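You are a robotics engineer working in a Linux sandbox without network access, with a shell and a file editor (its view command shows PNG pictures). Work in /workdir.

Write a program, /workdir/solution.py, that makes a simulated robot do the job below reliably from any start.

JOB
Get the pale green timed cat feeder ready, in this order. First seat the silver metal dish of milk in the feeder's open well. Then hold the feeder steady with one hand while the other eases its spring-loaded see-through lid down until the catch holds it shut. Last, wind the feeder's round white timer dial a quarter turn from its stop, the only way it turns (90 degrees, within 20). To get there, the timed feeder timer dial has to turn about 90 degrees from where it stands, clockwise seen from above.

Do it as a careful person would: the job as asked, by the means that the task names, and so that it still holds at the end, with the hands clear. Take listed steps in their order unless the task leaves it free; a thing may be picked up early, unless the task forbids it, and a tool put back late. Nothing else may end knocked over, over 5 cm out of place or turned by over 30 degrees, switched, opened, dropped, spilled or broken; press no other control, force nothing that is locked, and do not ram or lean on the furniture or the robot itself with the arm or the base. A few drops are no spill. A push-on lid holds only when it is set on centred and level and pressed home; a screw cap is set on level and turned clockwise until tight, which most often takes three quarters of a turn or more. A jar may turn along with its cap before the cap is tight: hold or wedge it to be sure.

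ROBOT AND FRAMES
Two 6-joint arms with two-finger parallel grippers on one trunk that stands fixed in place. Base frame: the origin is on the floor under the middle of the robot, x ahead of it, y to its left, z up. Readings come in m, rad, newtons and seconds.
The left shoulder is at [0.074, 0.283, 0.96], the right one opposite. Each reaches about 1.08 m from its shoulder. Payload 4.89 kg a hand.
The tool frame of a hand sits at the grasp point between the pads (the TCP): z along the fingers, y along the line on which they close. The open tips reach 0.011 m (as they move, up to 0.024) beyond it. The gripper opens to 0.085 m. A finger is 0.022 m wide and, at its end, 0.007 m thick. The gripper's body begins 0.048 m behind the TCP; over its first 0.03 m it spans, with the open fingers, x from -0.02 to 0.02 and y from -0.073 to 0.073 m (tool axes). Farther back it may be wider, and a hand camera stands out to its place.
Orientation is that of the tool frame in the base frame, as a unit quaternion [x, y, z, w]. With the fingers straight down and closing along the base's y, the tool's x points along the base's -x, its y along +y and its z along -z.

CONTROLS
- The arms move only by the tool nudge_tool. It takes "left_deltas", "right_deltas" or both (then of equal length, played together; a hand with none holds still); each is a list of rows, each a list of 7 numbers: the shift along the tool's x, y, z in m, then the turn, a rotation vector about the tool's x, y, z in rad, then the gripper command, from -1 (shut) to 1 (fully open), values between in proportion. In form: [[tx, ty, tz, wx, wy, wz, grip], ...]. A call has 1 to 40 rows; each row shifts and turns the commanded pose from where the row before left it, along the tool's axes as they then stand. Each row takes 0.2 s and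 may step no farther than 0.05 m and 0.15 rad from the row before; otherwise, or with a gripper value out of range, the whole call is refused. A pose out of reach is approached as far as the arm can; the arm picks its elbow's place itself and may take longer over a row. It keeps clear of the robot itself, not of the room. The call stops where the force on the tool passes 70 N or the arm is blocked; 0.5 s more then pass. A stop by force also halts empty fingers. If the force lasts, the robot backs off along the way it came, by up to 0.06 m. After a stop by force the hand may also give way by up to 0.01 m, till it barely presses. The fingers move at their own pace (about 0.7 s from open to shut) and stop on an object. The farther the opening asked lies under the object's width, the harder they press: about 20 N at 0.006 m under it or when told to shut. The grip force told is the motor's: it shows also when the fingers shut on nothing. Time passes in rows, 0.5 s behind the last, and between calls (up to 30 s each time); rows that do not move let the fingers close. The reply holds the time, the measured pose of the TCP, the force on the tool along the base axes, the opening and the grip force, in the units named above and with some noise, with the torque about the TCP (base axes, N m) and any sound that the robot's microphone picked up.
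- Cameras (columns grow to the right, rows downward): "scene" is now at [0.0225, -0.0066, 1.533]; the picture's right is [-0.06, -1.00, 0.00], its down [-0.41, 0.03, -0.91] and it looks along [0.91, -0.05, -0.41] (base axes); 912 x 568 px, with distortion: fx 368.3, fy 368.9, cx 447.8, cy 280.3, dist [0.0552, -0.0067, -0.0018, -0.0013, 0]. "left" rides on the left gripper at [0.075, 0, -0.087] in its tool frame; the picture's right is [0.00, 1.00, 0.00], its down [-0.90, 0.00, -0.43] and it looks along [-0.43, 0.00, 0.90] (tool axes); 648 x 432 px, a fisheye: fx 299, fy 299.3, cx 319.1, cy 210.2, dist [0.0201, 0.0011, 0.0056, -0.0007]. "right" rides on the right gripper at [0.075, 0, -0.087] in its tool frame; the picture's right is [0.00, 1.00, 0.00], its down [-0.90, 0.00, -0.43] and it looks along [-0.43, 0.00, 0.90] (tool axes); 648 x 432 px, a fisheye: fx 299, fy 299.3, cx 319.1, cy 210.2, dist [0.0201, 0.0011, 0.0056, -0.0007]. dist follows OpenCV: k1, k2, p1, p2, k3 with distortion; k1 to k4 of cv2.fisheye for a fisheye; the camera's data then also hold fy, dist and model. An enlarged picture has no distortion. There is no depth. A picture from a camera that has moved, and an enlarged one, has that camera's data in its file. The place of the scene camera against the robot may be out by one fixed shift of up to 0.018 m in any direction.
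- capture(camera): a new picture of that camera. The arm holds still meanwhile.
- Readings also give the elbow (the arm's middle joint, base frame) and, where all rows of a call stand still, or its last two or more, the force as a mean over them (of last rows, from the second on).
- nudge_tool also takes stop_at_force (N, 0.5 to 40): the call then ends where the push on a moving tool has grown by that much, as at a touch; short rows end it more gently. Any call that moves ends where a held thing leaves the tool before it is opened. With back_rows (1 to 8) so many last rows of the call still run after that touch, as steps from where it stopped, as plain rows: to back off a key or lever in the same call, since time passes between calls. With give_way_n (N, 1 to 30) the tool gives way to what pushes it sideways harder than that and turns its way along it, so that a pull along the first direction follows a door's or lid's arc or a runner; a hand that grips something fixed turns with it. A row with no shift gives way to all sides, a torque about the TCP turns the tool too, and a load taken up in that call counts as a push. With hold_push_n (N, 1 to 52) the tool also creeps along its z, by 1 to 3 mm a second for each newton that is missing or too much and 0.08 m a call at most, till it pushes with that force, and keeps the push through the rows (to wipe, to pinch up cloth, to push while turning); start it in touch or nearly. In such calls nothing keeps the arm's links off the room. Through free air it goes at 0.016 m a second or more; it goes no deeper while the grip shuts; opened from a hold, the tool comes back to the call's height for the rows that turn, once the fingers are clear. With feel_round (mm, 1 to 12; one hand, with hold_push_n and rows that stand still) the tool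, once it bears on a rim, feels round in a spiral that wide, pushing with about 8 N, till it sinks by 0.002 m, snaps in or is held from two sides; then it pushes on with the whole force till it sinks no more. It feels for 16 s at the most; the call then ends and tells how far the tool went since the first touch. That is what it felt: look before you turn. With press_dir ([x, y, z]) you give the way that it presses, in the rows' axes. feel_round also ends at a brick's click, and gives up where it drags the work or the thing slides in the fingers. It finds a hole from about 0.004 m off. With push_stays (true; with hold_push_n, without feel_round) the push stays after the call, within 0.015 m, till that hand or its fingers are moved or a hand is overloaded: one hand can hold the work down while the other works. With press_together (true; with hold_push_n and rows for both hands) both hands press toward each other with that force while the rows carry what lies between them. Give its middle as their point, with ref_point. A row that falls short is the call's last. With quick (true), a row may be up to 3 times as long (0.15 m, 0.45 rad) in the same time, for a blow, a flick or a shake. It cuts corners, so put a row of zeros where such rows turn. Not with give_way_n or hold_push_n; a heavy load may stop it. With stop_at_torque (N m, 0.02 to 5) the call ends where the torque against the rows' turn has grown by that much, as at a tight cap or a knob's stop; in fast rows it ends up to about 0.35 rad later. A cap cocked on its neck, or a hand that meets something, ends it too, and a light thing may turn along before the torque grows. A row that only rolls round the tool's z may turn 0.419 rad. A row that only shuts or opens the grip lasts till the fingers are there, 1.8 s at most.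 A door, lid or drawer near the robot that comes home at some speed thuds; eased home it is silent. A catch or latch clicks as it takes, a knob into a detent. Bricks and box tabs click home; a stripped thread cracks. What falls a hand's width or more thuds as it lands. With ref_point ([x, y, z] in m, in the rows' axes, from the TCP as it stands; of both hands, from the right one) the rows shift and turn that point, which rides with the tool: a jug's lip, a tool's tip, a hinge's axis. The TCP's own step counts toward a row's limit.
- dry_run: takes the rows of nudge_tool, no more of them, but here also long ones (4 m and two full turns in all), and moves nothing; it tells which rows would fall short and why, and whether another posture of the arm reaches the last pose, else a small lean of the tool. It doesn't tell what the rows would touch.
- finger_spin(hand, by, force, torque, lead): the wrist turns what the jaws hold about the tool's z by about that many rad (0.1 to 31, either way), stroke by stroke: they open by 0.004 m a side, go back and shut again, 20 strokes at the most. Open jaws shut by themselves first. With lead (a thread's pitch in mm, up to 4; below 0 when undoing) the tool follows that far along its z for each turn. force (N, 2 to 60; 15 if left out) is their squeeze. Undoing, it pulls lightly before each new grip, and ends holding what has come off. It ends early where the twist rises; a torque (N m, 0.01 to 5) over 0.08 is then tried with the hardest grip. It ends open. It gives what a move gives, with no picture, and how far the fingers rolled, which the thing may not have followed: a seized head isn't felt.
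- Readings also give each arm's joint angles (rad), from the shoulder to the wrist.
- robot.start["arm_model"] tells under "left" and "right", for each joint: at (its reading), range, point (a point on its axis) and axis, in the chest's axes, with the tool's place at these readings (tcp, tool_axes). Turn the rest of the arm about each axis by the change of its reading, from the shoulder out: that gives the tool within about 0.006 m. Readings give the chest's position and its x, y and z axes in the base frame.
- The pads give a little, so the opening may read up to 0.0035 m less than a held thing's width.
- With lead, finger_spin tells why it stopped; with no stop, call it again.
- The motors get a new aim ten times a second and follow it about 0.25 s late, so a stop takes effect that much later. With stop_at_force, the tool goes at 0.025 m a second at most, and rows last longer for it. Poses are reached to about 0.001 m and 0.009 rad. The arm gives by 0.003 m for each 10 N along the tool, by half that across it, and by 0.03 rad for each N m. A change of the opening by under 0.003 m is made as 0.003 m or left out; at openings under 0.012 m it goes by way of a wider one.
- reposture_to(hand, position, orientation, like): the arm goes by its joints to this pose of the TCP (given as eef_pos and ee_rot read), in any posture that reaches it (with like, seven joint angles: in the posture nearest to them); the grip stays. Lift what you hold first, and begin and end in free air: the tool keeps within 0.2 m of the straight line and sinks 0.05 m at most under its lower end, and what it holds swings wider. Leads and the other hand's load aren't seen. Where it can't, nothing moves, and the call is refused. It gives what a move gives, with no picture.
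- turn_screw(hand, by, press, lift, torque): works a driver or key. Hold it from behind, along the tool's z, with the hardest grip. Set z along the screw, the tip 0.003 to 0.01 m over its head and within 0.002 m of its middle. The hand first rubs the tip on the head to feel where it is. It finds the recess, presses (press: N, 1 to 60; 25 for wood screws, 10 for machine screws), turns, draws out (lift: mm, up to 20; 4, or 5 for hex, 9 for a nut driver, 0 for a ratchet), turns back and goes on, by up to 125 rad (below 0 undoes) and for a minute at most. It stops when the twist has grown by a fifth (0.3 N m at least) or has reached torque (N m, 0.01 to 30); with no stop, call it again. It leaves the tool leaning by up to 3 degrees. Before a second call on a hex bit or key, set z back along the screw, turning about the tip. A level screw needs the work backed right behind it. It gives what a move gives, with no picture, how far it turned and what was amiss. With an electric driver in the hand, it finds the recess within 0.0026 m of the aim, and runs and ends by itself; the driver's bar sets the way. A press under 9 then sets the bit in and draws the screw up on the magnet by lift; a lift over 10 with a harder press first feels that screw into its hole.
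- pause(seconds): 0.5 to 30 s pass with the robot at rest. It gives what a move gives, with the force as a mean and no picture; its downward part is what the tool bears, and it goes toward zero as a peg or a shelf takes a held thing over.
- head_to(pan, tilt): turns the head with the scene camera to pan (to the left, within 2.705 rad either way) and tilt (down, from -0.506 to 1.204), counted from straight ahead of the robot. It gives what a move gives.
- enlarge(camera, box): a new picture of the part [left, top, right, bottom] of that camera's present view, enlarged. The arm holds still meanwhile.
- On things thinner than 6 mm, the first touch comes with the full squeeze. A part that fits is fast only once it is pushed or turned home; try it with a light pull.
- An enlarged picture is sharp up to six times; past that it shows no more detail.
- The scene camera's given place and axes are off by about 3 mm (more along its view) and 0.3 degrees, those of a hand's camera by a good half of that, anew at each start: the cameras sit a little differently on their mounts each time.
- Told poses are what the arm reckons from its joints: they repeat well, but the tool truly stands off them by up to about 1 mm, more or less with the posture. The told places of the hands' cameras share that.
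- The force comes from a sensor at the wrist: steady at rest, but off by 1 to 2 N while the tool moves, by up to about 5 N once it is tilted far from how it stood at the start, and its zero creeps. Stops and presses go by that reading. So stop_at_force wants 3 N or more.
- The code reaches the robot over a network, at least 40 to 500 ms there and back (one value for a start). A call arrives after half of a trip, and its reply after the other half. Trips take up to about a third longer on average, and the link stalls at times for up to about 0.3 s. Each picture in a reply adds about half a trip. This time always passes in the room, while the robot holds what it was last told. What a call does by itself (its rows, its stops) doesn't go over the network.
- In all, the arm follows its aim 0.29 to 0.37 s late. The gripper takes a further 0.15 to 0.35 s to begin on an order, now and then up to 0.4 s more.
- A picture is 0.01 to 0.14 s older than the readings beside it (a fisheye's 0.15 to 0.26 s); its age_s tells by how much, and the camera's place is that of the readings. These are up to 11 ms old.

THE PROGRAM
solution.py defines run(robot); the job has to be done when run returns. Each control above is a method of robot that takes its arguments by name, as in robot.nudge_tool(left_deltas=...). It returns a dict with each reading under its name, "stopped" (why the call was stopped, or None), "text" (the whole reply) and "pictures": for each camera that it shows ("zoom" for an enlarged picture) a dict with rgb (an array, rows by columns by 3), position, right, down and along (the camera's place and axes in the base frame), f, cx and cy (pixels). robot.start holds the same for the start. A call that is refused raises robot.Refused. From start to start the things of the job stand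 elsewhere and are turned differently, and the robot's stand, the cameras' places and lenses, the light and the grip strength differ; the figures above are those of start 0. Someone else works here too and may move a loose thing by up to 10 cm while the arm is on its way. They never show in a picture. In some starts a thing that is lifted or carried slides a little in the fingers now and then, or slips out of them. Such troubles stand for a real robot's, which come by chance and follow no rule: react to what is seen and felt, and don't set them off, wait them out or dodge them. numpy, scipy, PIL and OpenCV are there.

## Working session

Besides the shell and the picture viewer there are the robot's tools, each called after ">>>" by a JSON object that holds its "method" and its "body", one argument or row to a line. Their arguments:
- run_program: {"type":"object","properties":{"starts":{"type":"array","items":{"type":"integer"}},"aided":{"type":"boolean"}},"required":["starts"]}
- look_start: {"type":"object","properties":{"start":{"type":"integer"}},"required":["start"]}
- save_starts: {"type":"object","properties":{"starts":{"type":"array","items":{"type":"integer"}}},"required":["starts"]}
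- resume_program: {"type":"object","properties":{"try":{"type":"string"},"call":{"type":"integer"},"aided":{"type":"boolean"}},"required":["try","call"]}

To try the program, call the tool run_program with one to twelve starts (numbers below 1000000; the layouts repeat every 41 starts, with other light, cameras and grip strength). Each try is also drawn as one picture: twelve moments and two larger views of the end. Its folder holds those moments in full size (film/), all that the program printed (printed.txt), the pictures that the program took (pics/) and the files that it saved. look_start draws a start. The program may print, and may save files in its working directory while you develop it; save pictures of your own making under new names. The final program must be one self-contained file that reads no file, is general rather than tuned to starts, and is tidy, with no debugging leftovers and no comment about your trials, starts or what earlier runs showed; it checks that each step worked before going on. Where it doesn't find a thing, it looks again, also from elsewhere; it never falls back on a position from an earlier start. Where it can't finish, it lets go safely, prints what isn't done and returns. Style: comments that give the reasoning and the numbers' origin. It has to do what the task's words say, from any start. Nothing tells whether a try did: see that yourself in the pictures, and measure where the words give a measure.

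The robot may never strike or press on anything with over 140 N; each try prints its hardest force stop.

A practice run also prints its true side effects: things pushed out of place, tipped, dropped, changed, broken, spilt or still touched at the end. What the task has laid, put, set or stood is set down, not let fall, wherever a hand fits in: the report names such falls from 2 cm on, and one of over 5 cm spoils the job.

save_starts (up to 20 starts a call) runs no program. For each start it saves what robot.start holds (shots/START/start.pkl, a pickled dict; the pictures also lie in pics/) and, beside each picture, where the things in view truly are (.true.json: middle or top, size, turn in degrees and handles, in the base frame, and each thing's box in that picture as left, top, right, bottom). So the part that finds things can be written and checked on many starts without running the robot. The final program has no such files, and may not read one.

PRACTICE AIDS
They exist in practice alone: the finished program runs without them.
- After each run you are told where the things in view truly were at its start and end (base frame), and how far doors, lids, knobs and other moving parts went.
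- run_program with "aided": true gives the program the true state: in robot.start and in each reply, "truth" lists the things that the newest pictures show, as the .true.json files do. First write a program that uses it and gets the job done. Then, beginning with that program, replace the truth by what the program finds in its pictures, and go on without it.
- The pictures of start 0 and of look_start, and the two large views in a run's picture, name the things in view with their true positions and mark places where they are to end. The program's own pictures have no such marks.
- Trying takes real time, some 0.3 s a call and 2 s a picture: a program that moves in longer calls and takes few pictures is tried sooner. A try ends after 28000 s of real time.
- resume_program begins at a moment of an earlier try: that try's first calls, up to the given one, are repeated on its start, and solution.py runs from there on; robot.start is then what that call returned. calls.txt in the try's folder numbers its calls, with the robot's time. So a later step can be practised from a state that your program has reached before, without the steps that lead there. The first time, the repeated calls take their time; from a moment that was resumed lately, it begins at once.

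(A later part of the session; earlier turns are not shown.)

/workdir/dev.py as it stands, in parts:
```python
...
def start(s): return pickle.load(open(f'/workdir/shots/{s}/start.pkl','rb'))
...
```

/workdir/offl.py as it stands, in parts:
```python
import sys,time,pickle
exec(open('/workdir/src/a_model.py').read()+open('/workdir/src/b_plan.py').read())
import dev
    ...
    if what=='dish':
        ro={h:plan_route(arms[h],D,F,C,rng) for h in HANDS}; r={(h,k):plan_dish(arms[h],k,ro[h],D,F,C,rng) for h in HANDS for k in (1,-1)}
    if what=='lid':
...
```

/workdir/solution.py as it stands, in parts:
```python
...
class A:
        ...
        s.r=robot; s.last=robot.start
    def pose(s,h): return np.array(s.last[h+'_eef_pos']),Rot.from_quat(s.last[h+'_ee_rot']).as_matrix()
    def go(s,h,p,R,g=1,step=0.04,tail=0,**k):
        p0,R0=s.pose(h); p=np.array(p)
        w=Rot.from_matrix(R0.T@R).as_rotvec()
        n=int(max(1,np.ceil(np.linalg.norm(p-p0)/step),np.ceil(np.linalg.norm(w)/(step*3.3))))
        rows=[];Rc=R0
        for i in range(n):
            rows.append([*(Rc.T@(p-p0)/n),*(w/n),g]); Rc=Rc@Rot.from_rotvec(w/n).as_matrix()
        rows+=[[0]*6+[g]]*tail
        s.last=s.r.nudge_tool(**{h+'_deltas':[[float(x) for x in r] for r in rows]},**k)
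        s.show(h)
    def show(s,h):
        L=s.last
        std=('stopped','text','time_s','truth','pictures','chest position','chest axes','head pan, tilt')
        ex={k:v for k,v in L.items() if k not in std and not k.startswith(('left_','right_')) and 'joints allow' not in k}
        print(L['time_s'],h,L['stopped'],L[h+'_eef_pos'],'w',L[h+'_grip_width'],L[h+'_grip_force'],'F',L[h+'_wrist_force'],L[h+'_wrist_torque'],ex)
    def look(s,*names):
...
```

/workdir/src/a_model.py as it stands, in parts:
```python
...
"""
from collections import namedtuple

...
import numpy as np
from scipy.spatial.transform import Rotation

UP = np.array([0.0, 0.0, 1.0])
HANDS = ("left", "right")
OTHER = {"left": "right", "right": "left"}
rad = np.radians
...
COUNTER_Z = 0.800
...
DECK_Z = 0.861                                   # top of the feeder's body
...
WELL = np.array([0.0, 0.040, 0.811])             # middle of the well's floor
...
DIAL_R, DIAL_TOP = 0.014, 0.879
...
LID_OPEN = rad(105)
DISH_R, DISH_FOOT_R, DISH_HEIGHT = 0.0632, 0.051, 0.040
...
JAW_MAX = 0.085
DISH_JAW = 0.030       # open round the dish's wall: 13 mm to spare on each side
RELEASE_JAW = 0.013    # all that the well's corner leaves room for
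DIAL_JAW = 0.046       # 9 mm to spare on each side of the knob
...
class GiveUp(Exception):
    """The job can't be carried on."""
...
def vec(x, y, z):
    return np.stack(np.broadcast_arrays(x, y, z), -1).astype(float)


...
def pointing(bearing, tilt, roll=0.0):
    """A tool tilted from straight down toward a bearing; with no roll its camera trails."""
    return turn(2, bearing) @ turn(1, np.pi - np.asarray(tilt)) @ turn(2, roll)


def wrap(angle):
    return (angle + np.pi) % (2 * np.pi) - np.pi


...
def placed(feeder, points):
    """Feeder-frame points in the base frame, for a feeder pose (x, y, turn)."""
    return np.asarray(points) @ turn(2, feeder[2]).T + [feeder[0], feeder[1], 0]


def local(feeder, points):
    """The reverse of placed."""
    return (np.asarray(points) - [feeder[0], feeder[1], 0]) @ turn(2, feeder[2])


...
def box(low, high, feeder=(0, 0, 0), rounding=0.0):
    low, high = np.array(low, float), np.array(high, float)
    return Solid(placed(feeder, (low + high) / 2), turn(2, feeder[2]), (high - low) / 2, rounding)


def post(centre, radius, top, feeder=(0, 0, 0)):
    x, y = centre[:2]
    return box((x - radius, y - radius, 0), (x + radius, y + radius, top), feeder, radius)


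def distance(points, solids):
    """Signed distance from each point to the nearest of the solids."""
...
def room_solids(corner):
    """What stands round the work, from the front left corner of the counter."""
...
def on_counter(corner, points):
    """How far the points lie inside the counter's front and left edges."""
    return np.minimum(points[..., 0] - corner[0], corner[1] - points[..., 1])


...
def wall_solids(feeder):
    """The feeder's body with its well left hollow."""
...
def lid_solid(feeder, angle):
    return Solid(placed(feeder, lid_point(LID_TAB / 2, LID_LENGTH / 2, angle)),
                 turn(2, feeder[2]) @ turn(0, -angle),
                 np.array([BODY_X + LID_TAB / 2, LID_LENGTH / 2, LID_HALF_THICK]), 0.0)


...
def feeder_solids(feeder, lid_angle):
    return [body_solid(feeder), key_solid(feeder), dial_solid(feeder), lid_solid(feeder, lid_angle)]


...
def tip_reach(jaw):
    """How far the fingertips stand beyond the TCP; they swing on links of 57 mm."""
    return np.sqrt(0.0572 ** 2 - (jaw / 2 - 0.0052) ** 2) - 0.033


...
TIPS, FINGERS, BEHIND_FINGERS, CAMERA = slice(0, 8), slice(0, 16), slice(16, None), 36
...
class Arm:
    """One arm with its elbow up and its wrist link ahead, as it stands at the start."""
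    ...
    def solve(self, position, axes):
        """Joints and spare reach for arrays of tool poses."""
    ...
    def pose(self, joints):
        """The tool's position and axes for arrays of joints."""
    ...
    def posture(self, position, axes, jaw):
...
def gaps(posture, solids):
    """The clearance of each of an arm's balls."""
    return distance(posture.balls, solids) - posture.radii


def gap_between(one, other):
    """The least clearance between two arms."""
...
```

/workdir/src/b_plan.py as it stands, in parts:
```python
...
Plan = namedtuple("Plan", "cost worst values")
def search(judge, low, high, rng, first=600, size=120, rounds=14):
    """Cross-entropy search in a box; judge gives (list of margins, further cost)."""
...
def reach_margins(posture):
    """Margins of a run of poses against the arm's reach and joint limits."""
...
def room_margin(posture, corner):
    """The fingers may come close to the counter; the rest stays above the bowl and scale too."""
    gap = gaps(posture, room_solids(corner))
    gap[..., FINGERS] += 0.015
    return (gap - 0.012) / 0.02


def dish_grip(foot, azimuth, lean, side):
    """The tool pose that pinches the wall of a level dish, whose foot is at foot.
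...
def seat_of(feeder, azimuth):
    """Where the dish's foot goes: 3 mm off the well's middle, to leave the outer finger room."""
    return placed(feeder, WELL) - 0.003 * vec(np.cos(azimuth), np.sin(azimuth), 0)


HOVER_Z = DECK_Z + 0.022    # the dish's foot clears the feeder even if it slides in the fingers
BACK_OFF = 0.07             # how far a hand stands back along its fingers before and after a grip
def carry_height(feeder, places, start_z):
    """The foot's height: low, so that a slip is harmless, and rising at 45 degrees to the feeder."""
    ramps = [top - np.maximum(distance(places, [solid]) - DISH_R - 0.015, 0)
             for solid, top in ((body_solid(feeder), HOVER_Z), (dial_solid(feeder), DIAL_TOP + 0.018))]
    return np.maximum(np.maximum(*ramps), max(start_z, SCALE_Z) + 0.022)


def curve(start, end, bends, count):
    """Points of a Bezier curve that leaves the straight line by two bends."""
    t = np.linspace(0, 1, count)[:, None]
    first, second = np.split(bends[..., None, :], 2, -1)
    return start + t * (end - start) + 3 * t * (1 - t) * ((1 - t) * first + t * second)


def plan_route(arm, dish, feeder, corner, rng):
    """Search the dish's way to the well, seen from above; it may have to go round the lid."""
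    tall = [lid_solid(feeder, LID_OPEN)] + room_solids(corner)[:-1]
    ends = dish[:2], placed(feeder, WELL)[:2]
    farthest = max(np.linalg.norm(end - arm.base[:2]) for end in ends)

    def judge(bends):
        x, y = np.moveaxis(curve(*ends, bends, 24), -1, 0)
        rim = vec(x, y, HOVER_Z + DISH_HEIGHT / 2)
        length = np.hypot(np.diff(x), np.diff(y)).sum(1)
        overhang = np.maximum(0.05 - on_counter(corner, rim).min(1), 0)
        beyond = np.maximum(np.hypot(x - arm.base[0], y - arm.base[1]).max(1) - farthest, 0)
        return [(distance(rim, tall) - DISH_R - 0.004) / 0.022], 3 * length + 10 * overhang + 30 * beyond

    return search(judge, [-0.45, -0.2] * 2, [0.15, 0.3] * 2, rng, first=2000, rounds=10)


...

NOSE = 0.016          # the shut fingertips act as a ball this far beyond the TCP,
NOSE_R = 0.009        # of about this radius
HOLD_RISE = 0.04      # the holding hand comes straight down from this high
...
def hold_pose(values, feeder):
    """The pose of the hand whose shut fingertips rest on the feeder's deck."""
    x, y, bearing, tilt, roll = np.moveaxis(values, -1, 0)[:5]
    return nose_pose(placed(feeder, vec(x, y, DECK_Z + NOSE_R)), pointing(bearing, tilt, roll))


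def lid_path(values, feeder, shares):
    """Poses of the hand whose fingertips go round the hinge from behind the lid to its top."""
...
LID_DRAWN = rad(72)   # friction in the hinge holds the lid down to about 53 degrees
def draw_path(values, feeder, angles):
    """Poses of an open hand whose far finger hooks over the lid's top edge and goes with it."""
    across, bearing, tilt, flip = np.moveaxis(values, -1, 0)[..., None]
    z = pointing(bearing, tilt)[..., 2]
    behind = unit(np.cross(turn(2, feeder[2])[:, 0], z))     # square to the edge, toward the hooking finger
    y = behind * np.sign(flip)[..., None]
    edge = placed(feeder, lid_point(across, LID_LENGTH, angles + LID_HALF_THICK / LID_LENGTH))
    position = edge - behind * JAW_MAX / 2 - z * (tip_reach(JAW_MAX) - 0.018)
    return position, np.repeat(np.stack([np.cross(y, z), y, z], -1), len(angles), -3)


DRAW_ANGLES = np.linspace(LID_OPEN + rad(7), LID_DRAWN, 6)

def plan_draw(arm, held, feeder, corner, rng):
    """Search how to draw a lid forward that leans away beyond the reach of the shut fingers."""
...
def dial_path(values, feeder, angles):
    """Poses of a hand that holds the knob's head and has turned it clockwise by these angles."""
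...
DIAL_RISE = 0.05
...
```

```bash
cd /workdir && export OMP_NUM_THREADS=1 && python3 - <<'E'
s=open('src/b_plan.py').read()
old=s[s.index('def plan_route'):s.index('NOSE = 0.016')]
new='''def judge_route(bends, arm, dish, feeder, corner):
    """The dish's way to the well, seen from above: short, over the counter and clear of the lid."""
    ends = dish[:2], placed(feeder, WELL)[:2]
    x, y = np.moveaxis(curve(*ends, bends, 24), -1, 0)
    middle = vec(x, y, HOVER_Z + DISH_HEIGHT / 2)
    gap = distance(middle, [lid_solid(feeder, LID_OPEN)] + room_solids(corner)[:-1]) - DISH_R
    length = np.hypot(np.diff(x), np.diff(y)).sum(1)
    overhang = np.maximum(0.05 - on_counter(corner, middle).min(1), 0)
    return [(gap - 0.004) / 0.022], 3 * length + 10 * overhang


def plan_routes(dish, feeder, corner, rng):
    """The straight way if it is free, else one on the near and one on the far side of the lid."""
    def judge(bends):
        return judge_route(bends, dish, feeder, corner)

    if judge(np.zeros((1, 4)))[0][0].min() > 0.7:
        return [np.zeros(4)]
    return [search(judge, [low, -0.2] * 2, [high, 0.3] * 2, rng, rounds=10).values
            for low, high in ((-0.45, 0), (0, 0.2))]


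def carry_path(values, dish, feeder, count):
    """Places of the dish's foot and azimuths of the grip from the pick to above the well."""
    pick, put = values[..., None, :1], values[..., None, 1:2]
    seat = seat_of(feeder, put[..., 0])[..., :2]
    x, y = np.moveaxis(curve(dish[:2], seat, values[..., 5:], count), -1, 0)
    feet = vec(x, y, carry_height(feeder, vec(x, y, COUNTER_Z), dish[2]))
    return feet, curve(pick, put, values[..., 3:5], count)[..., 0]


def plan_dish(arm, side, route, dish, feeder, corner, rng):
    """Search the grip's azimuth at the pick, in the well and on the way, its lean, and the way itself."""
    solids = feeder_solids(feeder, LID_OPEN)

    def judge(values):
        pick, put, lean = values[:, :1], values[:, 1:2], values[:, 2:3]
        back = np.array([0, BACK_OFF / 2, BACK_OFF])[:, None]
        p, axes = dish_grip(dish, pick, lean, side)
        taking = arm.posture(p - back * axes[..., 2], np.repeat(axes, 3, 1), DISH_JAW)
        p, axes = dish_grip(seat_of(feeder, put), put, lean, side)
        leaving = arm.posture(p - back * axes[..., 2], np.repeat(axes, 3, 1), RELEASE_JAW)
        feet, azimuths = carry_path(values, dish, feeder, 14)
        carrying = arm.posture(*dish_grip(feet, azimuths, lean, side), 0.004)
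        runs = (taking, carrying, leaving)
        walls = gaps(leaving, wall_solids(feeder))
        margins, cost = judge_route(values[:, 5:], dish, feeder, corner)
        margins += list(np.min([[m.min(1) for m in reach_margins(run)] for run in runs], 0))
        margins += [np.concatenate([room_margin(run, corner) for run in runs], 1),
                    (gaps(taking, solids) - 0.004) / 0.012,
                    (gaps(carrying, solids) - 0.005) / 0.015,
                    (gaps(leaving, solids[1:]) - 0.003) / 0.012,
                    (walls[..., FINGERS] - 0.0005) / 0.006,
                    (walls[..., BEHIND_FINGERS] + 0.006) / 0.007]
        swing = np.abs(np.diff(azimuths, axis=1)).sum(1)
        return margins, cost + 0.15 * swing + 1.5 * lean[:, 0] ** 2

    near_sides = [arm.bearing(place) + np.pi for place in (dish, feeder)]
    middle = np.r_[near_sides, 0, 0, 0, route]
    spread = np.r_[2.4, 2.4, 0.7, 1.5, 1.5, [0.1] * 4]
    return search(judge, middle - spread, middle + spread, rng, size=90, rounds=22)


'''.replace("def judge_route(bends, arm, dish","def judge_route(bends, dish")
s=s.replace(old,new)
s=s.replace("tip_reach(JAW_MAX) - 0.018","tip_reach(JAW_MAX) - 0.014").replace("LID_OPEN + rad(7), LID_DRAWN","LID_OPEN + rad(6), LID_DRAWN")
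s+='''

def plan_view(arm, target, way, solids, other, corner, rng):
    """Search a pose from which a hand's camera looks down at the target, about along a bearing."""
    def judge(values):
        run = arm.posture(*view_pose(values[:, None], target), JAW_MAX)
        margins = reach_margins(run) + [room_margin(run, corner), (gaps(run, solids) - 0.02) / 0.03,
                                        (gap_between(run, other) - 0.02) / 0.04]
        return margins, ((values - [way, 0.55, 0.3]) ** 2) @ [1, 1, 20]

    return search(judge, [way - 1, 0.2, 0.25], [way + 1, 1.1, 0.5], rng, first=300, size=50, rounds=6)


def view_pose(values, target):
    """The tool pose whose camera sees the target from a bearing, a slant and a distance."""
    bearing, slant, far = np.moveaxis(values, -1, 0)
    # The camera leans 0.44 rad toward the fingers; 0.2 of that are left, to keep them off the target.
    axes = pointing(bearing, slant - 0.24, np.pi) if False else pointing(bearing, slant - 0.64)
    lens = target - far[..., None] * pointing(bearing, slant)[..., 2]
    return lens - axes @ [0.075, 0, -0.087], axes


def plan_way(arm, start, goal, jaw, solids, other, rng):
    """Search a way through free air between two sets of joints; by the joints it stays in reach."""
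    steps = np.arange(24)

    def judge(bends):
        joints = curve(start, goal, bends, len(steps))
        position, axes = arm.pose(joints)
        run = arm.posture(position, axes, jaw)
        clear = np.minimum(gaps(run, solids).min(-1), gap_between(run, other) - 0.005)
        # Near its ends the way can't have much more room than they have.
        first, last = np.maximum(clear[0, [0, -1]], 0.002)
        wanted = np.minimum(np.minimum(first + 0.003 * steps, last + 0.003 * steps[::-1]), 0.045)
        lowest = min(position[0, [0, -1], 2])
        margins = [(clear / wanted)[:, 1:-1] * 1.5 - 0.5, (position[..., 2] - lowest + 0.03) / 0.025,
                   joints[..., 2] / min(start[2], goal[2], 0.4) * 2 - 1,
                   (Arm.ROLL_LIMIT - np.abs(joints[..., 5])) / 0.05,
                   (1.35 - np.abs(joints[..., 4] - np.pi / 2)) / 0.15]
        return margins, 0.3 * (bends ** 2).sum(1)

    if min(np.min(m) for m in judge(np.zeros((1, 12)))[0]) > 0.8:
        return Plan(0, 1, np.zeros(12))
    spread = np.tile([0.35, 0.6, 0.9, 0.7, 0.5, 0.6], 2)
    return search(judge, -spread, spread, rng, first=300, size=60, rounds=14)
'''
open('src/b_plan.py','w').write(s)
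s=open('offl.py').read()
s=s.replace("ro={h:plan_route(arms[h],D,F,C,rng) for h in HANDS}; r={(h,k):plan_dish(arms[h],k,ro[h],D,F,C,rng) for h in HANDS for k in (1,-1)}","ro=plan_routes(D,F,C,rng); r={(h,k,i):plan_dish(arms[h],k,ro[i],D,F,C,rng) for i in range(len(ro)) for h in HANDS for k in (1,-1)}")
open('offl.py','w').write(s)
E
(timeout 500 python3 offl.py dish 6 7 8 9 10 13 15 21 22 > dish.txt 2>&1 & (python3 offl.py draw 34; python3 offl.py dish 26 27 30 32 35 37 2 21 21 ) > lid.txt 2>&1; wait); cut -c1-200 dish.txt; cut -c1-200 lid.txt
```

```text
6 48 1.9/0.47 9.7/-0.22 1.8/0.44 2.5/0.30 | ('right', 1, 0) [ 3.42  3.32 -0.23 -0.2  -0.03  0.07  0.06 -0.05 -0.08] 3.5s
7 180 2.1/0.69 2.2/0.69 3.3/0.34 3.0/0.39 22.2/-0.98 20.7/-0.89 30.1/-1.42 30.9/-1.46 | ('left', 1, 0) [ 2.99  2.5   0.06  0.2   0.06 -0.28 -0.03 -0.18  0.14] 6.8s
8 140 4.5/0.43 4.6/0.36 4.6/0.49 4.8/0.34 12.8/-0.45 17.4/-0.81 18.9/-0.62 2.8/0.41 | ('right', -1, 1) [ 4.97  3.07 -0.21  0.81  1.36  0.06  0.04  0.25  0.06] 7.1s
9 145 2.4/0.68 2.5/0.68 30.7/-0.89 29.0/-0.95 27.4/-1.12 30.1/-1.08 46.3/-1.61 59.2/-1.58 | ('left', 1, 0) [ 2.71  1.89  0.05  0.27 -0.38 -0.35  0.07 -0.16  0.27] 7.1s
10 151 2.4/0.68 2.5/0.67 25.2/-0.62 19.7/-0.38 34.0/-1.31 39.1/-1.10 52.2/-1.53 53.5/-1.41 | ('left', 1, 0) [ 2.41  2.    0.04 -0.06 -0.2  -0.31  0.12 -0.19  0.26] 6.0s
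13 177 2.1/0.43 2.0/0.42 1.9/0.55 1.9/0.54 37.6/-2.16 37.6/-2.17 38.0/-2.16 36.8/-2.13 | ('right', 1, 0) [ 2.54  2.44 -0.18  0.04  0.01 -0.12 -0.05 -0.24  0.17] 6.5s
15 84 1.7/0.46 1.9/0.35 13.4/-0.58 13.6/-0.49 1.8/0.46 1.9/0.39 13.4/-0.58 13.6/-0.49 | ('left', 1, 0) [ 3.2   3.95 -0.22 -0.39 -0.02 -0.04 -0.08  0.01 -0.07] 6.2s
21 129 4.2/0.33 6.9/0.18 35.9/-1.40 37.1/-1.03 26.7/-1.46 30.3/-1.49 34.0/-1.40 46.7/-1.53 | ('left', 1, 0) [ 1.9   1.26 -0.45 -0.41 -0.2  -0.46  0.23 -0.01  0.38] 5.9s
22 111 21.3/-0.87 17.1/-0.64 1.7/0.47 11.0/-0.34 | ('right', 1, 0) [ 3.81  4.42 -0.22 -0.22 -0.17  0.05  0.06  0.03 -0.06] 3.6s
[ 0.06  0.47  0.99 -0.43]
[-0.06 -0.31  0.71  0.3 ]
34 -105 0.1/0.95 0.0/0.94 57.4/-2.70 0.1/0.71 | right [ 0.03 -0.11  0.4   0.34 -0.59  1.54 -0.05  0.14 -0.83  0.69 -0.05  0.   -0.02 -0.02 -0.15 -0.07] 3.8s
26 79 1.6/0.48 1.7/0.39 1.6/0.48 3.9/0.19 | ('left', 1, 0) [ 3.11  3.87 -0.21 -0.13 -0.87  0.    0.01  0.03 -0.07] 3.7s
27 179 3.9/0.69 3.7/0.68 3.7/0.62 4.5/0.37 11.9/-0.23 19.1/-1.00 11.7/-0.40 9.1/-0.07 | ('left', -1, 0) [ 3.61  2.48 -0.04 -1.1   0.09 -0.41  0.03 -0.13  0.2 ] 6.5s
30 105 0.9/0.68 1.0/0.63 1.6/0.45 3.3/0.29 | ('left', 1, 0) [ 1.36  1.19  0.05  0.    0.06 -0.02  0.02 -0.   -0.  ] 3.9s
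32 96 1.3/0.67 1.8/0.37 1.6/0.46 2.6/0.29 | ('left', 1, 0) [ 3.26  1.03  0.03 -0.31 -0.19  0.01  0.01 -0.   -0.05] 3.2s
35 114 2.0/0.46 2.4/0.39 35.0/-1.38 33.5/-1.50 1.3/0.66 2.0/0.39 27.7/-1.01 27.9/-0.89 | ('left', 1, 1) [ 1.93  1.36  0.09  0.63 -0.05  0.12  0.03  0.02  0.05] 6.5s
37 -157 1.7/0.69 1.6/0.68 1.5/0.69 1.5/0.68 34.6/-1.73 32.7/-1.61 41.2/-1.21 39.8/-1.46 | ('right', 1, 0) [ 2.88  2.9   0.05 -0.02 -0.07 -0.14 -0.04 -0.18  0.09] 6.6s
2 -178 1.2/0.69 1.2/0.70 74.4/-2.39 71.6/-2.30 1.4/0.66 1.3/0.69 74.4/-2.39 72.0/-2.30 | ('left', 1, 0) [ 2.54  2.53  0.06 -0.    0.01 -0.06  0.02 -0.16  0.1 ] 7.2s
21 129 4.2/0.33 6.9/0.18 35.9/-1.40 37.1/-1.03 26.7/-1.46 30.3/-1.49 34.0/-1.40 46.7/-1.53 | ('left', 1, 0) [ 1.9   1.26 -0.45 -0.41 -0.2  -0.46  0.23 -0.01  0.38] 5.8s
21 129 4.2/0.33 6.9/0.18 35.9/-1.40 37.1/-1.03 26.7/-1.46 30.3/-1.49 34.0/-1.40 46.7/-1.53 | ('left', 1, 0) [ 1.9   1.26 -0.45 -0.41 -0.2  -0.46  0.23 -0.01  0.38] 6.1s
```

```bash
cd /workdir && python3 - <<'E'
s=open('src/b_plan.py').read()
s=s.replace('''    # The camera leans 0.44 rad toward the fingers; 0.2 of that are left, to keep them off the target.
    axes = pointing(bearing, slant - 0.24, np.pi) if False else pointing(bearing, slant - 0.64)
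''','''    # The camera leans 0.44 rad toward the fingers. Aiming 0.24 above its middle keeps them off the target.
    axes = pointing(bearing, slant - 0.2)
''')
open('src/b_plan.py','w').write(s)
E
cat > src/c_rig.py <<'E'


# ------------------------------------------------------------------- moving

MAX_ROWS = 40
ROW_TURN = 0.135      # a row may turn 0.15 rad


def grip_value(jaw):
    return 2 * jaw / JAW_MAX - 1


def resample(positions, axes, step):
    """Poses along a path, one for each row; it starts and ends gently."""
    turns = Rotation.from_matrix(axes)
    effort = np.maximum(np.linalg.norm(np.diff(positions, axis=0), axis=1) / step,
                        (turns[:-1].inv() * turns[1:]).magnitude() / min(ROW_TURN, 8 * step))
    marks = np.r_[0, np.cumsum(effort + 1e-6)]
    lengths = np.ones(int(marks[-1]) + 2)
    lengths[[0, -1]] = 0.5
    at = np.minimum(np.r_[0, np.cumsum(lengths)] / lengths.sum(), 1) * marks[-1]
    return np.column_stack([np.interp(at, marks, c) for c in positions.T]), Slerp(marks, turns)(at).as_matrix()


def rows_along(positions, axes, jaw):
    """The rows of nudge_tool that go from each pose to the next."""
    shifts = np.einsum("nij,ni->nj", axes[:-1], np.diff(positions, axis=0))
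    turns = Rotation.from_matrix(np.swapaxes(axes[:-1], 1, 2) @ axes[1:]).as_rotvec()
    return np.column_stack([shifts, turns, np.full(len(shifts), grip_value(jaw))]).tolist()


def still_rows(jaw, count=1):
    return [[0, 0, 0, 0, 0, 0, grip_value(jaw)]] * count


class Rig:
    """The two arms, with the newest readings."""

    def __init__(self, robot):
        self.robot, self.state = robot, robot.start
        self.arms = {hand: Arm(hand, robot.start) for hand in HANDS}
        self.jaws = dict.fromkeys(HANDS, JAW_MAX)      # as last asked
        self.heard = ""

    def pose(self, hand):
        return np.array(self.state[hand + "_eef_pos"]), Rotation.from_quat(self.state[hand + "_ee_rot"]).as_matrix()

    def width(self, hand):
        return self.state[hand + "_grip_width"]

    def posture(self, hand):
        return self.arms[hand].posture(*self.pose(hand), np.clip(self.width(hand), 0, JAW_MAX))

    def call(self, control, **arguments):
        self.state = getattr(self.robot, control)(**arguments)
        self.heard += str(self.state.get("heard") or "")
        return self.state

    def play(self, hand, rows, **options):
        """Run rows; tells whether they all ran."""
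        for first in range(0, len(rows), MAX_ROWS):
            part = rows[first:first + MAX_ROWS]
            self.jaws[hand] = (part[-1][6] + 1) / 2 * JAW_MAX
            if self.call("nudge_tool", **{hand + "_deltas": part}, **options)["stopped"]:
                return False
        return True

    def follow(self, hand, positions, axes, step=0.04, **options):
        """Go through poses from where the hand stands, at most that step a row."""
        position, now = self.pose(hand)
        positions = np.vstack([position, positions])
        axes = np.concatenate([now[None], np.broadcast_to(axes, (len(positions) - 1, 3, 3))])
        return self.play(hand, rows_along(*resample(positions, axes, step), self.jaws[hand]), **options)

    def shift(self, hand, by, step=0.02, **options):
        position, axes = self.pose(hand)
        return self.follow(hand, position + by, axes, step, **options)

    def back_off(self, hand, length=BACK_OFF):
        return self.shift(hand, -length * self.pose(hand)[1][:, 2])

    def set_jaw(self, hand, jaw):
        """A row that only moves the fingers lasts till they are there."""
        return self.play(hand, still_rows(jaw))
E
sed -i 's/^from scipy.spatial.transform import Rotation$/from scipy.spatial.transform import Rotation, Slerp/' src/a_model.py
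cat > src/e_job.py <<'E'


# ------------------------------------------------------------------ the job

PARK = {hand: (np.array([0.45, side * 0.40, 1.15]), pointing(-side * 0.5, 0.5))
        for hand, side in (("left", 1), ("right", -1))}    # out of the scene camera's view of the work
TOUCH = 5             # N: above the force sensor's error on the move
DIAL_AIM = rad(100)   # the timer runs back from the moment it is let go,
DIAL_RUN = rad(4)     # by this much a second
ATTEMPTS = 6


def moved(before, after):
    """How far the feeder's far corners lie from where they were."""
    return np.linalg.norm(after[:2] - before[:2]) + 0.14 * abs(wrap(after[2] - before[2]))


class Job:
    def __init__(self, robot):
        self.rig = Rig(robot)
        self.arms = self.rig.arms
        self.eyes = Eyes(self.rig)
        self.rng = np.random.default_rng(0)
        self.corner = self.feeder = self.dish = None
        self.lid_angle = LID_OPEN

    # -- going places

    def solids(self):
        solids = [box((0.6, -2, 0), (2, 2, 1.03))] if self.corner is None else room_solids(self.corner)
        if self.feeder is not None:
            solids += feeder_solids(self.feeder, self.lid_angle)
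        if self.dish is not None:
            solids.append(post(self.dish, DISH_R, self.dish[2] + DISH_HEIGHT))
        return solids

    def travel(self, hand, position, axes, jaw):
        """Take an empty hand to a pose by a way that touches nothing."""
        rig, arm = self.rig, self.arms[hand]
        start, goal = rig.posture(hand).joints, arm.solve(position, axes)[0]
        # The fingers move on the way, so they count as open if they are at either end.
        widest = max(jaw, rig.jaws[hand])
        if jaw < widest or np.abs(goal - start).max() < 0.3:
            rig.set_jaw(hand, jaw)
            widest = jaw
        _, plan = best_plan({hand: lambda: plan_way(arm, start, goal, widest, self.solids(),
                                                    rig.posture(OTHER[hand]), self.rng)}, attempts=4)
        if plan is None:
            raise GiveUp(f"the {hand} hand has no free way")
        rig.jaws[hand] = jaw
        if not rig.follow(hand, *arm.pose(curve(start, goal, plan.values, 60)[1:])):
            raise GiveUp(f"the {hand} hand was stopped on its way: {rig.state['stopped']}")
        if np.linalg.norm(rig.pose(hand)[0] - position) > 0.01:
            raise GiveUp(f"the {hand} hand fell short of its aim")

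    def park(self, hand):
        if np.linalg.norm(self.rig.pose(hand)[0] - PARK[hand][0]) > 0.02:
            self.travel(hand, *PARK[hand], self.rig.jaws[hand])

    def view(self, hand, target, swing=0.0):
        """Bring a hand's camera over a place; tells whether it has a pose for that."""
        arm = self.arms[hand]
        plan = plan_view(arm, target, arm.bearing(target) + swing, self.solids(),
                         self.rig.posture(OTHER[hand]), self.corner, self.rng)
        if plan.worst < 0.3:
            return False
        self.travel(hand, *view_pose(plan.values, target), JAW_MAX)
        return True

    # -- finding things

    def survey(self):
        """Find the counter, the feeder and the dish with the scene camera."""
        for hand in HANDS:
            self.park(hand)
        for pan, tilt in ((0.05, 0.6), (0.25, 0.5), (-0.2, 0.7)):
            self.rig.call("head_to", pan=pan, tilt=tilt)
            found = self.eyes.survey()
            if found:
                self.corner, self.feeder, self.dish = found
                break
        else:
            raise GiveUp("the feeder and the dish are not in sight")
        # The scene camera may be 2 cm out; a hand's camera is good to 2 mm.
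        self.view("left", placed(self.feeder, [0, 0, DECK_Z]))
        self.check_feeder("left", HANDS)

    def check_feeder(self, hand, free_hands):
        """Look at the feeder from a hand, or else from elsewhere; tells how far it was from the belief."""
        found = self.eyes.feeder(hand, self.feeder)
        for helper, swing in [(h, s) for s in (0, 0.7, -0.7) for h in free_hands]:
            if found is None and self.view(helper, placed(self.feeder, [0, 0, DECK_Z]), swing):
                found = self.eyes.feeder(helper, self.feeder)
        if found is None:
            raise GiveUp("the feeder is not in sight")
        shift, self.feeder = moved(self.feeder, found), found
        return shift

    def check_dish(self, hand):
        """The same for the dish, when no hand holds it."""
        found = self.eyes.dish(hand, self.dish, self.feeder)
        for helper, swing in [(h, s) for s in (0, 0.7, -0.7) for h in (hand, OTHER[hand])]:
            if found is None:
                self.park(OTHER[helper])
                if self.view(helper, self.dish, swing):
                    found = self.eyes.dish(helper, self.dish, self.feeder)
        if found is None:
            raise GiveUp("the dish is not in sight")
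        shift, self.dish = np.linalg.norm(found - self.dish), found
        return shift

    # -- the dish

    def dish_is_seated(self):
        offset = local(self.feeder, self.dish) - WELL
        return np.abs(offset[:2]).max() < 0.02 and offset[2] < 0.007

    def seat_dish(self):
        for _ in range(ATTEMPTS):
            routes = plan_routes(self.dish, self.feeder, self.corner, self.rng)
            choice, plan = best_plan({
                (hand, side, i): partial(plan_dish, self.arms[hand], side, route, self.dish, self.feeder,
                                         self.corner, self.rng)
                for hand in HANDS for side in (1, -1) for i, route in enumerate(routes)}, good=0.3)
            if plan is None:
                raise GiveUp("neither arm can bring the dish to the well")
            hand, side, _ = choice
            self.park(OTHER[hand])
            if not self.take_dish(hand, side, plan.values):
                continue
            if self.carry_dish(hand, side, plan.values):
                self.lower_dish(hand, plan.values[1])
            self.release_dish(hand)
            self.check_feeder(hand, (hand,))
            self.check_dish(hand)
            if self.dish_is_seated():
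                return
        raise GiveUp("the dish would not go into the well")

    def holds_dish(self, hand):
        """Shut on the wall the fingers read 3 to 4 mm, on nothing 0."""
        return 0.001 < self.rig.width(hand) < 0.009

    def take_dish(self, hand, side, values):
        rig = self.rig
        pick, _, lean = values[:3]
        position, axes = dish_grip(self.dish, pick, lean, side)
        self.travel(hand, position - BACK_OFF * axes[:, 2], axes, DISH_JAW)
        if self.check_dish(hand) > 0.015 or np.linalg.norm(rig.pose(hand)[0] - position) > BACK_OFF + 0.01:
            return False
        position, axes = dish_grip(self.dish, pick, lean, side)
        rig.follow(hand, position - 0.04 * axes[:, 2], axes, 0.015)
        if rig.follow(hand, position, axes, 0.005, stop_at_force=TOUCH):
            rig.set_jaw(hand, 0)
            if self.holds_dish(hand):
                return True
            rig.set_jaw(hand, DISH_JAW)
        rig.back_off(hand)
        self.check_dish(hand)
        return False

    def carry_dish(self, hand, side, values):
        """Carry the dish to above the well; tells whether it is still in the fingers there."""
        rig = self.rig
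        feet, azimuths = carry_path(values, self.dish, self.feeder, 40)
        positions, axes = dish_grip(feet, azimuths, values[2], side)
        grip = self.rig.pose(hand)
        arrived = (rig.follow(hand, positions[0], axes[0], 0.008) and self.holds_dish(hand)
                   and rig.follow(hand, positions, axes, 0.02) and self.holds_dish(hand))
        position, now = rig.pose(hand)
        self.dish = position + now @ grip[1].T @ (self.dish - grip[0])
        return arrived

    def lower_dish(self, hand, azimuth):
        rig = self.rig
        self.check_feeder(hand, (OTHER[hand],))
        seen = self.eyes.dish(hand, self.dish, self.feeder)
        if seen is not None:
            self.dish = seen
        way = seat_of(self.feeder, azimuth) - self.dish
        rig.shift(hand, way * [1, 1, 0], 0.01)
        before = rig.pose(hand)[0]
        if rig.shift(hand, (way[2] + 0.012) * UP, 0.005, stop_at_force=TOUCH):
            rig.shift(hand, -0.022 * UP, 0.0015, stop_at_force=TOUCH - 1)
        self.dish = self.dish + way * [1, 1, 0] + rig.pose(hand)[0] - before

    def release_dish(self, hand):
        self.rig.set_jaw(hand, RELEASE_JAW)
        self.rig.back_off(hand)

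    # -- the lid

    def plan_lid(self, holders, lid_angle):
        return best_plan({hand: partial(plan_lid, self.arms[hand], self.arms[OTHER[hand]], lid_angle,
                                        self.feeder, self.corner, self.rng) for hand in holders})

    def shut_lid(self):
        for _ in range(ATTEMPTS):
            holder, plan = self.plan_lid(HANDS, self.lid_angle)
            draw = None
            if plan is None or plan.worst < 0.4:
                holder, plan, draw = self.plan_lid_in_two(holder, plan)
            pusher = OTHER[holder]
            self.park(pusher)
            if not self.hold_feeder(holder, plan.values):
                continue
            if draw is not None:
                self.draw_lid(pusher, draw.values)
            caught = self.ease_lid(pusher, plan.values)
            self.park(pusher)
            self.rig.shift(holder, HOLD_RISE * UP)
            if caught:
                return
        raise GiveUp("the lid's catch did not take")

    def plan_lid_in_two(self, holder, plan):
        """Where the shut fingers can hardly get behind the lid, the open hand first draws it forward."""
        options = [(plan.worst, holder, plan, None)] if plan else []
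        for hand in HANDS:
            _, rest = self.plan_lid((hand,), LID_DRAWN)
            if rest:
                held = self.arms[hand].posture(*hold_pose(rest.values, self.feeder), 0)
                draw = plan_draw(self.arms[OTHER[hand]], held, self.feeder, self.corner, self.rng)
                options.append((min(rest.worst, draw.worst), hand, rest, draw))
        best = max(options, key=lambda option: option[0], default=(-1,))
        if best[0] < 0:
            raise GiveUp("the lid is out of reach")
        return best[1:]

    def hold_feeder(self, hand, values):
        """Press the shut fingertips on the feeder's deck and leave them there."""
        rig = self.rig
        position, axes = hold_pose(values, self.feeder)
        self.travel(hand, position + HOLD_RISE * UP, axes, 0)
        if self.check_feeder(hand, (OTHER[hand],)) > 0.01:
            return False
        position, axes = hold_pose(values, self.feeder)
        rig.follow(hand, position + 0.014 * UP, axes, 0.01)
        touched = not rig.follow(hand, position - 0.012 * UP, axes, 0.002, stop_at_force=TOUCH - 1)
        if touched:
            rig.play(hand, still_rows(0, 5), hold_push_n=8, push_stays=True, press_dir=(axes.T @ -UP).tolist())
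            return True
        rig.follow(hand, position + HOLD_RISE * UP, axes, 0.01)
        return False

    def draw_lid(self, hand, values):
        rig = self.rig
        positions, axes = draw_path(values, self.feeder, DRAW_ANGLES)
        self.travel(hand, positions[0] - BACK_OFF * axes[0, :, 2], axes[0], JAW_MAX)
        if (rig.follow(hand, positions[0], axes[0], 0.005, stop_at_force=TOUCH)
                and rig.follow(hand, positions, axes, 0.005, stop_at_force=2 * TOUCH)):
            self.lid_angle = LID_DRAWN
        rig.back_off(hand)

    def ease_lid(self, hand, values):
        """Take the lid down with the shut fingertips; tells whether the catch clicked."""
        rig = self.rig
        positions, axes = lid_path(values, self.feeder, np.linspace(0, 1, 30))
        self.travel(hand, positions[0] - BACK_OFF * axes[0, :, 2], axes[0], 0)
        rig.heard = ""
        if not rig.follow(hand, positions[0], axes[0], 0.005, stop_at_force=TOUCH):
            rig.back_off(hand)
            return False
        rig.follow(hand, positions[:-1], axes[:-1], 0.015)
        rig.follow(hand, positions[-1] - 0.008 * UP, axes[-1], 0.002, stop_at_force=TOUCH + 2)
        rig.follow(hand, positions[-1] + HOLD_RISE * UP, axes[-1], 0.015)
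        if "click" in rig.heard:
            self.lid_angle = 0
        return "click" in rig.heard

    # -- the dial

    def plan_strokes(self):
        """One stroke if an arm can swing that far round the dial, else two or three."""
        options = []
        for count in (1, 2, 3):
            stroke = (DIAL_AIM + (count - 1) * 2.5 * DIAL_RUN) / count      # a new grip takes about 2.5 s
            hand, plan = best_plan({hand: partial(plan_dial, self.arms[hand], self.feeder, self.corner,
                                                  stroke, self.rng) for hand in HANDS}, attempts=1)
            if plan:
                options.append((plan.worst, hand, plan.values, count, stroke))
                if plan.worst > 0.35:
                    break
        if not options:
            raise GiveUp("the dial is out of reach")
        return max(options, key=lambda option: option[0])[1:]

    def holds_dial(self, hand):
        return abs(self.rig.width(hand) - 2 * DIAL_R) < 0.005

    def take_dial(self, hand, values):
        rig = self.rig
        positions, axes = dial_path(values, self.feeder, np.zeros(1))
        self.travel(hand, positions[0] + DIAL_RISE * UP, axes[0], DIAL_JAW)
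        if self.check_feeder(hand, (OTHER[hand],)) > 0.01:
            return False
        positions, axes = dial_path(values, self.feeder, np.zeros(1))
        rig.follow(hand, positions[0] + 0.03 * UP, axes[0], 0.01)
        if rig.follow(hand, positions[0], axes[0], 0.005, stop_at_force=TOUCH):
            rig.set_jaw(hand, 0)
            if self.holds_dial(hand):
                return True
            rig.set_jaw(hand, DIAL_JAW)
        rig.follow(hand, positions[0] + DIAL_RISE * UP, axes[0], 0.015)
        return False

    def wind_dial(self):
        rig = self.rig
        for _ in range(ATTEMPTS):
            hand, values, count, stroke = self.plan_strokes()
            self.park(OTHER[hand])
            if self.take_dial(hand, values):
                break
        else:
            raise GiveUp("the dial could not be gripped")
        wound = 0
        for left in range(count, 0, -1):
            part = stroke if left > 1 else min(DIAL_AIM - wound, stroke + rad(5))
            positions, axes = dial_path(values, self.feeder, np.linspace(0, part, 20))
            if not (rig.follow(hand, positions[1:], axes[1:]) and self.holds_dial(hand)):
                raise GiveUp("the dial did not follow the fingers")
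            wound += part
            if left > 1:
                began = rig.state["time_s"]
                back = rows_along(*resample(positions[::-1], axes[::-1], 0.04), DIAL_JAW)
                rig.play(hand, still_rows(DIAL_JAW) + back + still_rows(0))
                wound -= DIAL_RUN * (rig.state["time_s"] - began - 1.2)
        position, axes = rig.pose(hand)
        away = resample(np.array([position, position + DIAL_RISE * UP]), np.array([axes, axes]), 0.04)
        rig.play(hand, still_rows(DIAL_JAW) + rows_along(*away, DIAL_JAW))


def run(robot):
    job = Job(robot)
    steps = [("seating the dish", job.seat_dish), ("shutting the lid", job.shut_lid),
             ("winding the dial", job.wind_dial)]
    try:
        job.survey()
        while steps:
            steps[0][1]()
            steps.pop(0)
    except (GiveUp, robot.Refused) as reason:
        print(f"Not done: {', '.join(name for name, _ in steps)} ({reason})")
E
sed -i 's/^from collections import namedtuple$/from collections import namedtuple\nfrom functools import partial/' src/a_model.py
cat > src/d_aided.py <<'E'


import pickle, time
def _truth(reply,name):
    for t in reply.get('truth') or []:
        if t['name']==name: return t
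class Eyes:
    """AIDED stand-in"""
    def __init__(self,rig): self.rig=rig; self.n=0
    def shot(self,cam,what,belief):
        r=self.rig.call('capture',camera=cam)
        r2=self.rig.call('capture',camera='scene') if cam!='scene' else r
        T={t['name']:t for t in (r2.get('truth') or [])+(r.get('truth') or [])}
        pickle.dump(dict(cam=cam,what=what,belief=belief,pic=r['pictures'][cam],truth=T,state={k:v for k,v in r.items() if k not in('pictures','truth')}),open(f'look_{self.n:02d}_{what}_{cam}.pkl','wb')); self.n+=1
        return T
    def _f(self,T):
        f=T.get('timed feeder'); return None if f is None else np.array([*f['centre'][:2],rad(f['yaw'])])
    def _d(self,T):
        d=T.get('feeder dish')
        if d is not None: print('   dish',d['centre'],d.get('tilt'))
        return None if d is None else np.array(d['centre'])-[0,0,0.02]
    def survey(self):
        T=self.shot('scene','survey',None); f=self._f(T)
        c=self.rig.state['pictures']['scene']
        import sys; sys.path.insert(0,'/workdir')
        return find_corner(c,f)+[-0.014,0.006],f,self._d(T)
    def feeder(self,hand,near): return self._f(self.shot(hand,'feeder',near))
    def dish(self,hand,near,feeder): return self._d(self.shot(hand,'dish',near))
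def _project(cam,P):
    d=P-np.asarray(cam['position']); x,y,z=d@np.asarray(cam['right']),d@np.asarray(cam['down']),d@np.asarray(cam['along'])
    a,b=x/z,y/z; k1,k2,p1,p2,k3=cam['dist']; r2=np.minimum(a*a+b*b,4); g=1+k1*r2+k2*r2**2+k3*r2**3
    a,b=a*g+2*p1*a*b+p2*(r2+2*a*a),b*g+p1*(r2+2*b*b)+2*p2*a*b
    return np.stack([cam['cx']+cam['f']*a,cam['cy']+cam['fy']*b],-1)
def find_corner(c,f):
    def sample(P):
        uv=_project(c,P).astype(np.float32)
        return cv2.remap(np.log(c['rgb'].astype(np.float32)+8),uv[...,0],uv[...,1],cv2.INTER_LINEAR,borderMode=cv2.BORDER_REPLICATE)
    def step(v,n):
        r=np.convolve(v,np.r_[np.ones(n),-np.ones(n)]/n,'valid'); return r.argmax()+n-0.5
    xs=np.arange(0.45,0.9,0.003); ys=np.arange(f[1]-0.45,f[1]-0.1,0.01)
    X,Y=np.meshgrid(xs,ys,indexing='ij'); L=sample(vec(X,Y,0.775))
    fx=0.45+0.003*step(np.median(L[...,0]-L[...,2],1),6)
    ys=np.arange(f[1]-0.15,f[1]+0.35,0.003); zs=np.arange(0.62,0.73,0.01)
    Y,Z=np.meshgrid(ys,zs,indexing='ij'); L=sample(vec(fx+0.02,Y,Z))
    return np.array([fx,ys[0]+0.003*step(-np.median(L[...,2],1),8)])
E
cat > src/z_debug.py <<'E'


# ---- development log
import inspect as _inspect
np.set_printoptions(precision=3,suppress=True,linewidth=200)
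_call=Rig.call
def _logged(self,control,**a):
    L=_call(self,control,**a)
    if control=='nudge_tool':
        h='left' if 'left_deltas' in a else 'right'
        who=[f.function for f in _inspect.stack(0)[1:7] if f.function not in('call','play','follow','shift','run','_wrapped')][:2]
        std=('stopped','text','time_s','truth','pictures','chest position','chest axes','head pan, tilt')
        ex={k:v for k,v in L.items() if k not in std and not k.startswith(('left_','right_')) and 'joints allow' not in k}
        print(f"{L['time_s']:.1f}",'<'.join(who),h[0],len(a[h+'_deltas']),np.array(L[h+'_eef_pos']),'w',L[h+'_grip_width'],'F',L[h+'_wrist_force'],'Fo',L[OTHER[h]+'_wrist_force'],(L['stopped'] or '')[-70:],ex or '')
    return L
Rig.call=_logged
_best=best_plan
def best_plan(searches,**k):
    c,p=_best(searches,**k)
    if not (p is not None and len(p.values)==12 and p.worst>0.7): print('   plan',c,None if p is None else (round(float(p.cost),2),round(float(p.worst),2),p.values))
    return c,p
E
cat > build.sh <<'E'
#!/bin/bash
# build.sh aided|debug|final
cd /workdir
case $1 in
aided) cat src/a_model.py src/b_plan.py src/c_rig.py src/d_aided.py src/e_job.py src/z_debug.py > solution.py;;
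debug) cat src/a_model.py src/b_plan.py src/c_rig.py src/d_sight.py src/e_job.py src/z_debug.py src/z_sight.py > solution.py;;
final) cat src/a_model.py src/b_plan.py src/c_rig.py src/d_sight.py src/e_job.py > solution.py;;
esac
python3 -c "import ast;ast.parse(open('solution.py').read())" && wc -l solution.py
E
chmod +x build.sh; ./build.sh aided
```

```text
1153 solution.py
```

>>> {"method": "run_program", "body": {
  "starts": [1],
  "aided": true
}}

```text
start 1: the program crashed; ended at 6 s after 4 calls; force stops 0; side effects: none; picture: runs/008_start1/film.png
truly, at the start (base frame, m): feeder dish middle [0.895, -0.011, 0.838], turned -90.0 degrees; timed feeder well top [0.906, 0.221, 0.811], turned -84.0 degrees; timed feeder middle [0.866, 0.217, 0.83], turned -84.0 degrees; timed feeder lid middle [1.007, 0.231, 0.942], turned to 105.0 degrees (shut 0.0, open 105.0); timed feeder timer dial middle [0.78, 0.243, 0.872], turned to 0.0 degrees (shut 0.0, open 240.0); timed feeder catch key middle [0.792, 0.158, 0.863], slid to -0.0 (shut 0.0, open 0.002)
truly, at the end (base frame, m): feeder dish middle [0.895, -0.011, 0.838], turned -90.0 degrees; timed feeder well top [0.906, 0.221, 0.811], turned -84.0 degrees; timed feeder middle [0.866, 0.217, 0.83], turned -84.0 degrees; timed feeder lid middle [1.007, 0.231, 0.942], turned to 105.0 degrees (shut 0.0, open 105.0); timed feeder timer dial middle [0.78, 0.243, 0.872], turned to 0.0 degrees (shut 0.0, open 240.0)
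truly, parts that move: timed feeder lid turns from 0 (shut) to 105 (open) degrees: 105 at the start, 105 to 105 on the way, 105 at the end; timed feeder timer dial turns from 0 (shut) to 240 (open) degrees: 0 at the start, 0 to 0 on the way, 0 at the end; timed feeder catch key slides from 0 (shut) to 2 (open) mm: -0 at the start, -0 to -0 on the way, -0 at the end
2.1 travel<park l 7 [0.45 0.4  1.15] w 0.0851 F [0.9, -1.6, -0.5] Fo [0.5, 0.0, 0.8]  
4.2 travel<park r 7 [ 0.45 -0.4   1.15] w 0.0851 F [1.4, -0.6, 1.0] Fo [1.0, -1.7, -0.2]  
   dish [0.895, -0.011, 0.838] 0
Traceback (most recent call last):
  File "solution.py", line 1127, in run
    job.survey()
    ~~~~~~~~~~^^
  File "solution.py", line 874, in survey
    self.view("left", placed(self.feeder, [0, 0, DECK_Z]))
    ~~~~~~~~~^^^^^^^^^^^^^^^^^^^^^^^^^^^^^^^^^^^^^^^^^^^^^
  File "solution.py", line 853, in view
    self.rig.posture(OTHER[hand]), self.corner, self.rng)
    ~~~~~~~~~~~~~~~~^^^^^^^^^^^^^
  File "solution.py", line 712, in posture
    return self.arms[hand].posture(*self.pose(hand), np.clip(self.width(hand), 0, JAW_MAX))
                                    ~~~~~~~~~^^^^^^
  File "solution.py", line 706, in pose
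    return np.array(self.state[hand + "_eef_pos"]), Rotation.from_quat(self.state[hand + "_ee_rot"]).as_matrix()
                    ~~~~~~~~~~^^^^^^^^^^^^^^^^^^^
KeyError: 'right_eef_pos'
```

```bash
cd /workdir && python3 - <<'E'
s=open('src/c_rig.py').read()
s=s.replace('''        self.state = getattr(self.robot, control)(**arguments)
        self.heard += str(self.state.get("heard") or "")
        return self.state
''','''        reply = getattr(self.robot, control)(**arguments)
        self.state = {**self.state, **reply}           # a picture comes without the arms' readings
        self.heard += str(reply.get("heard") or "")
        return reply
''')
open('src/c_rig.py','w').write(s)
s=open('src/d_aided.py').read()
s=s.replace("state={k:v for k,v in r.items()","state={k:v for k,v in self.rig.state.items()")
open('src/d_aided.py','w').write(s)
E
./build.sh aided; wc -l src/*
```

```text
1154 solution.py
  311 src/a_model.py
  349 src/b_plan.py
   85 src/c_rig.py
   45 src/d_aided.py
  343 src/e_job.py
   21 src/z_debug.py
 1154 total
```

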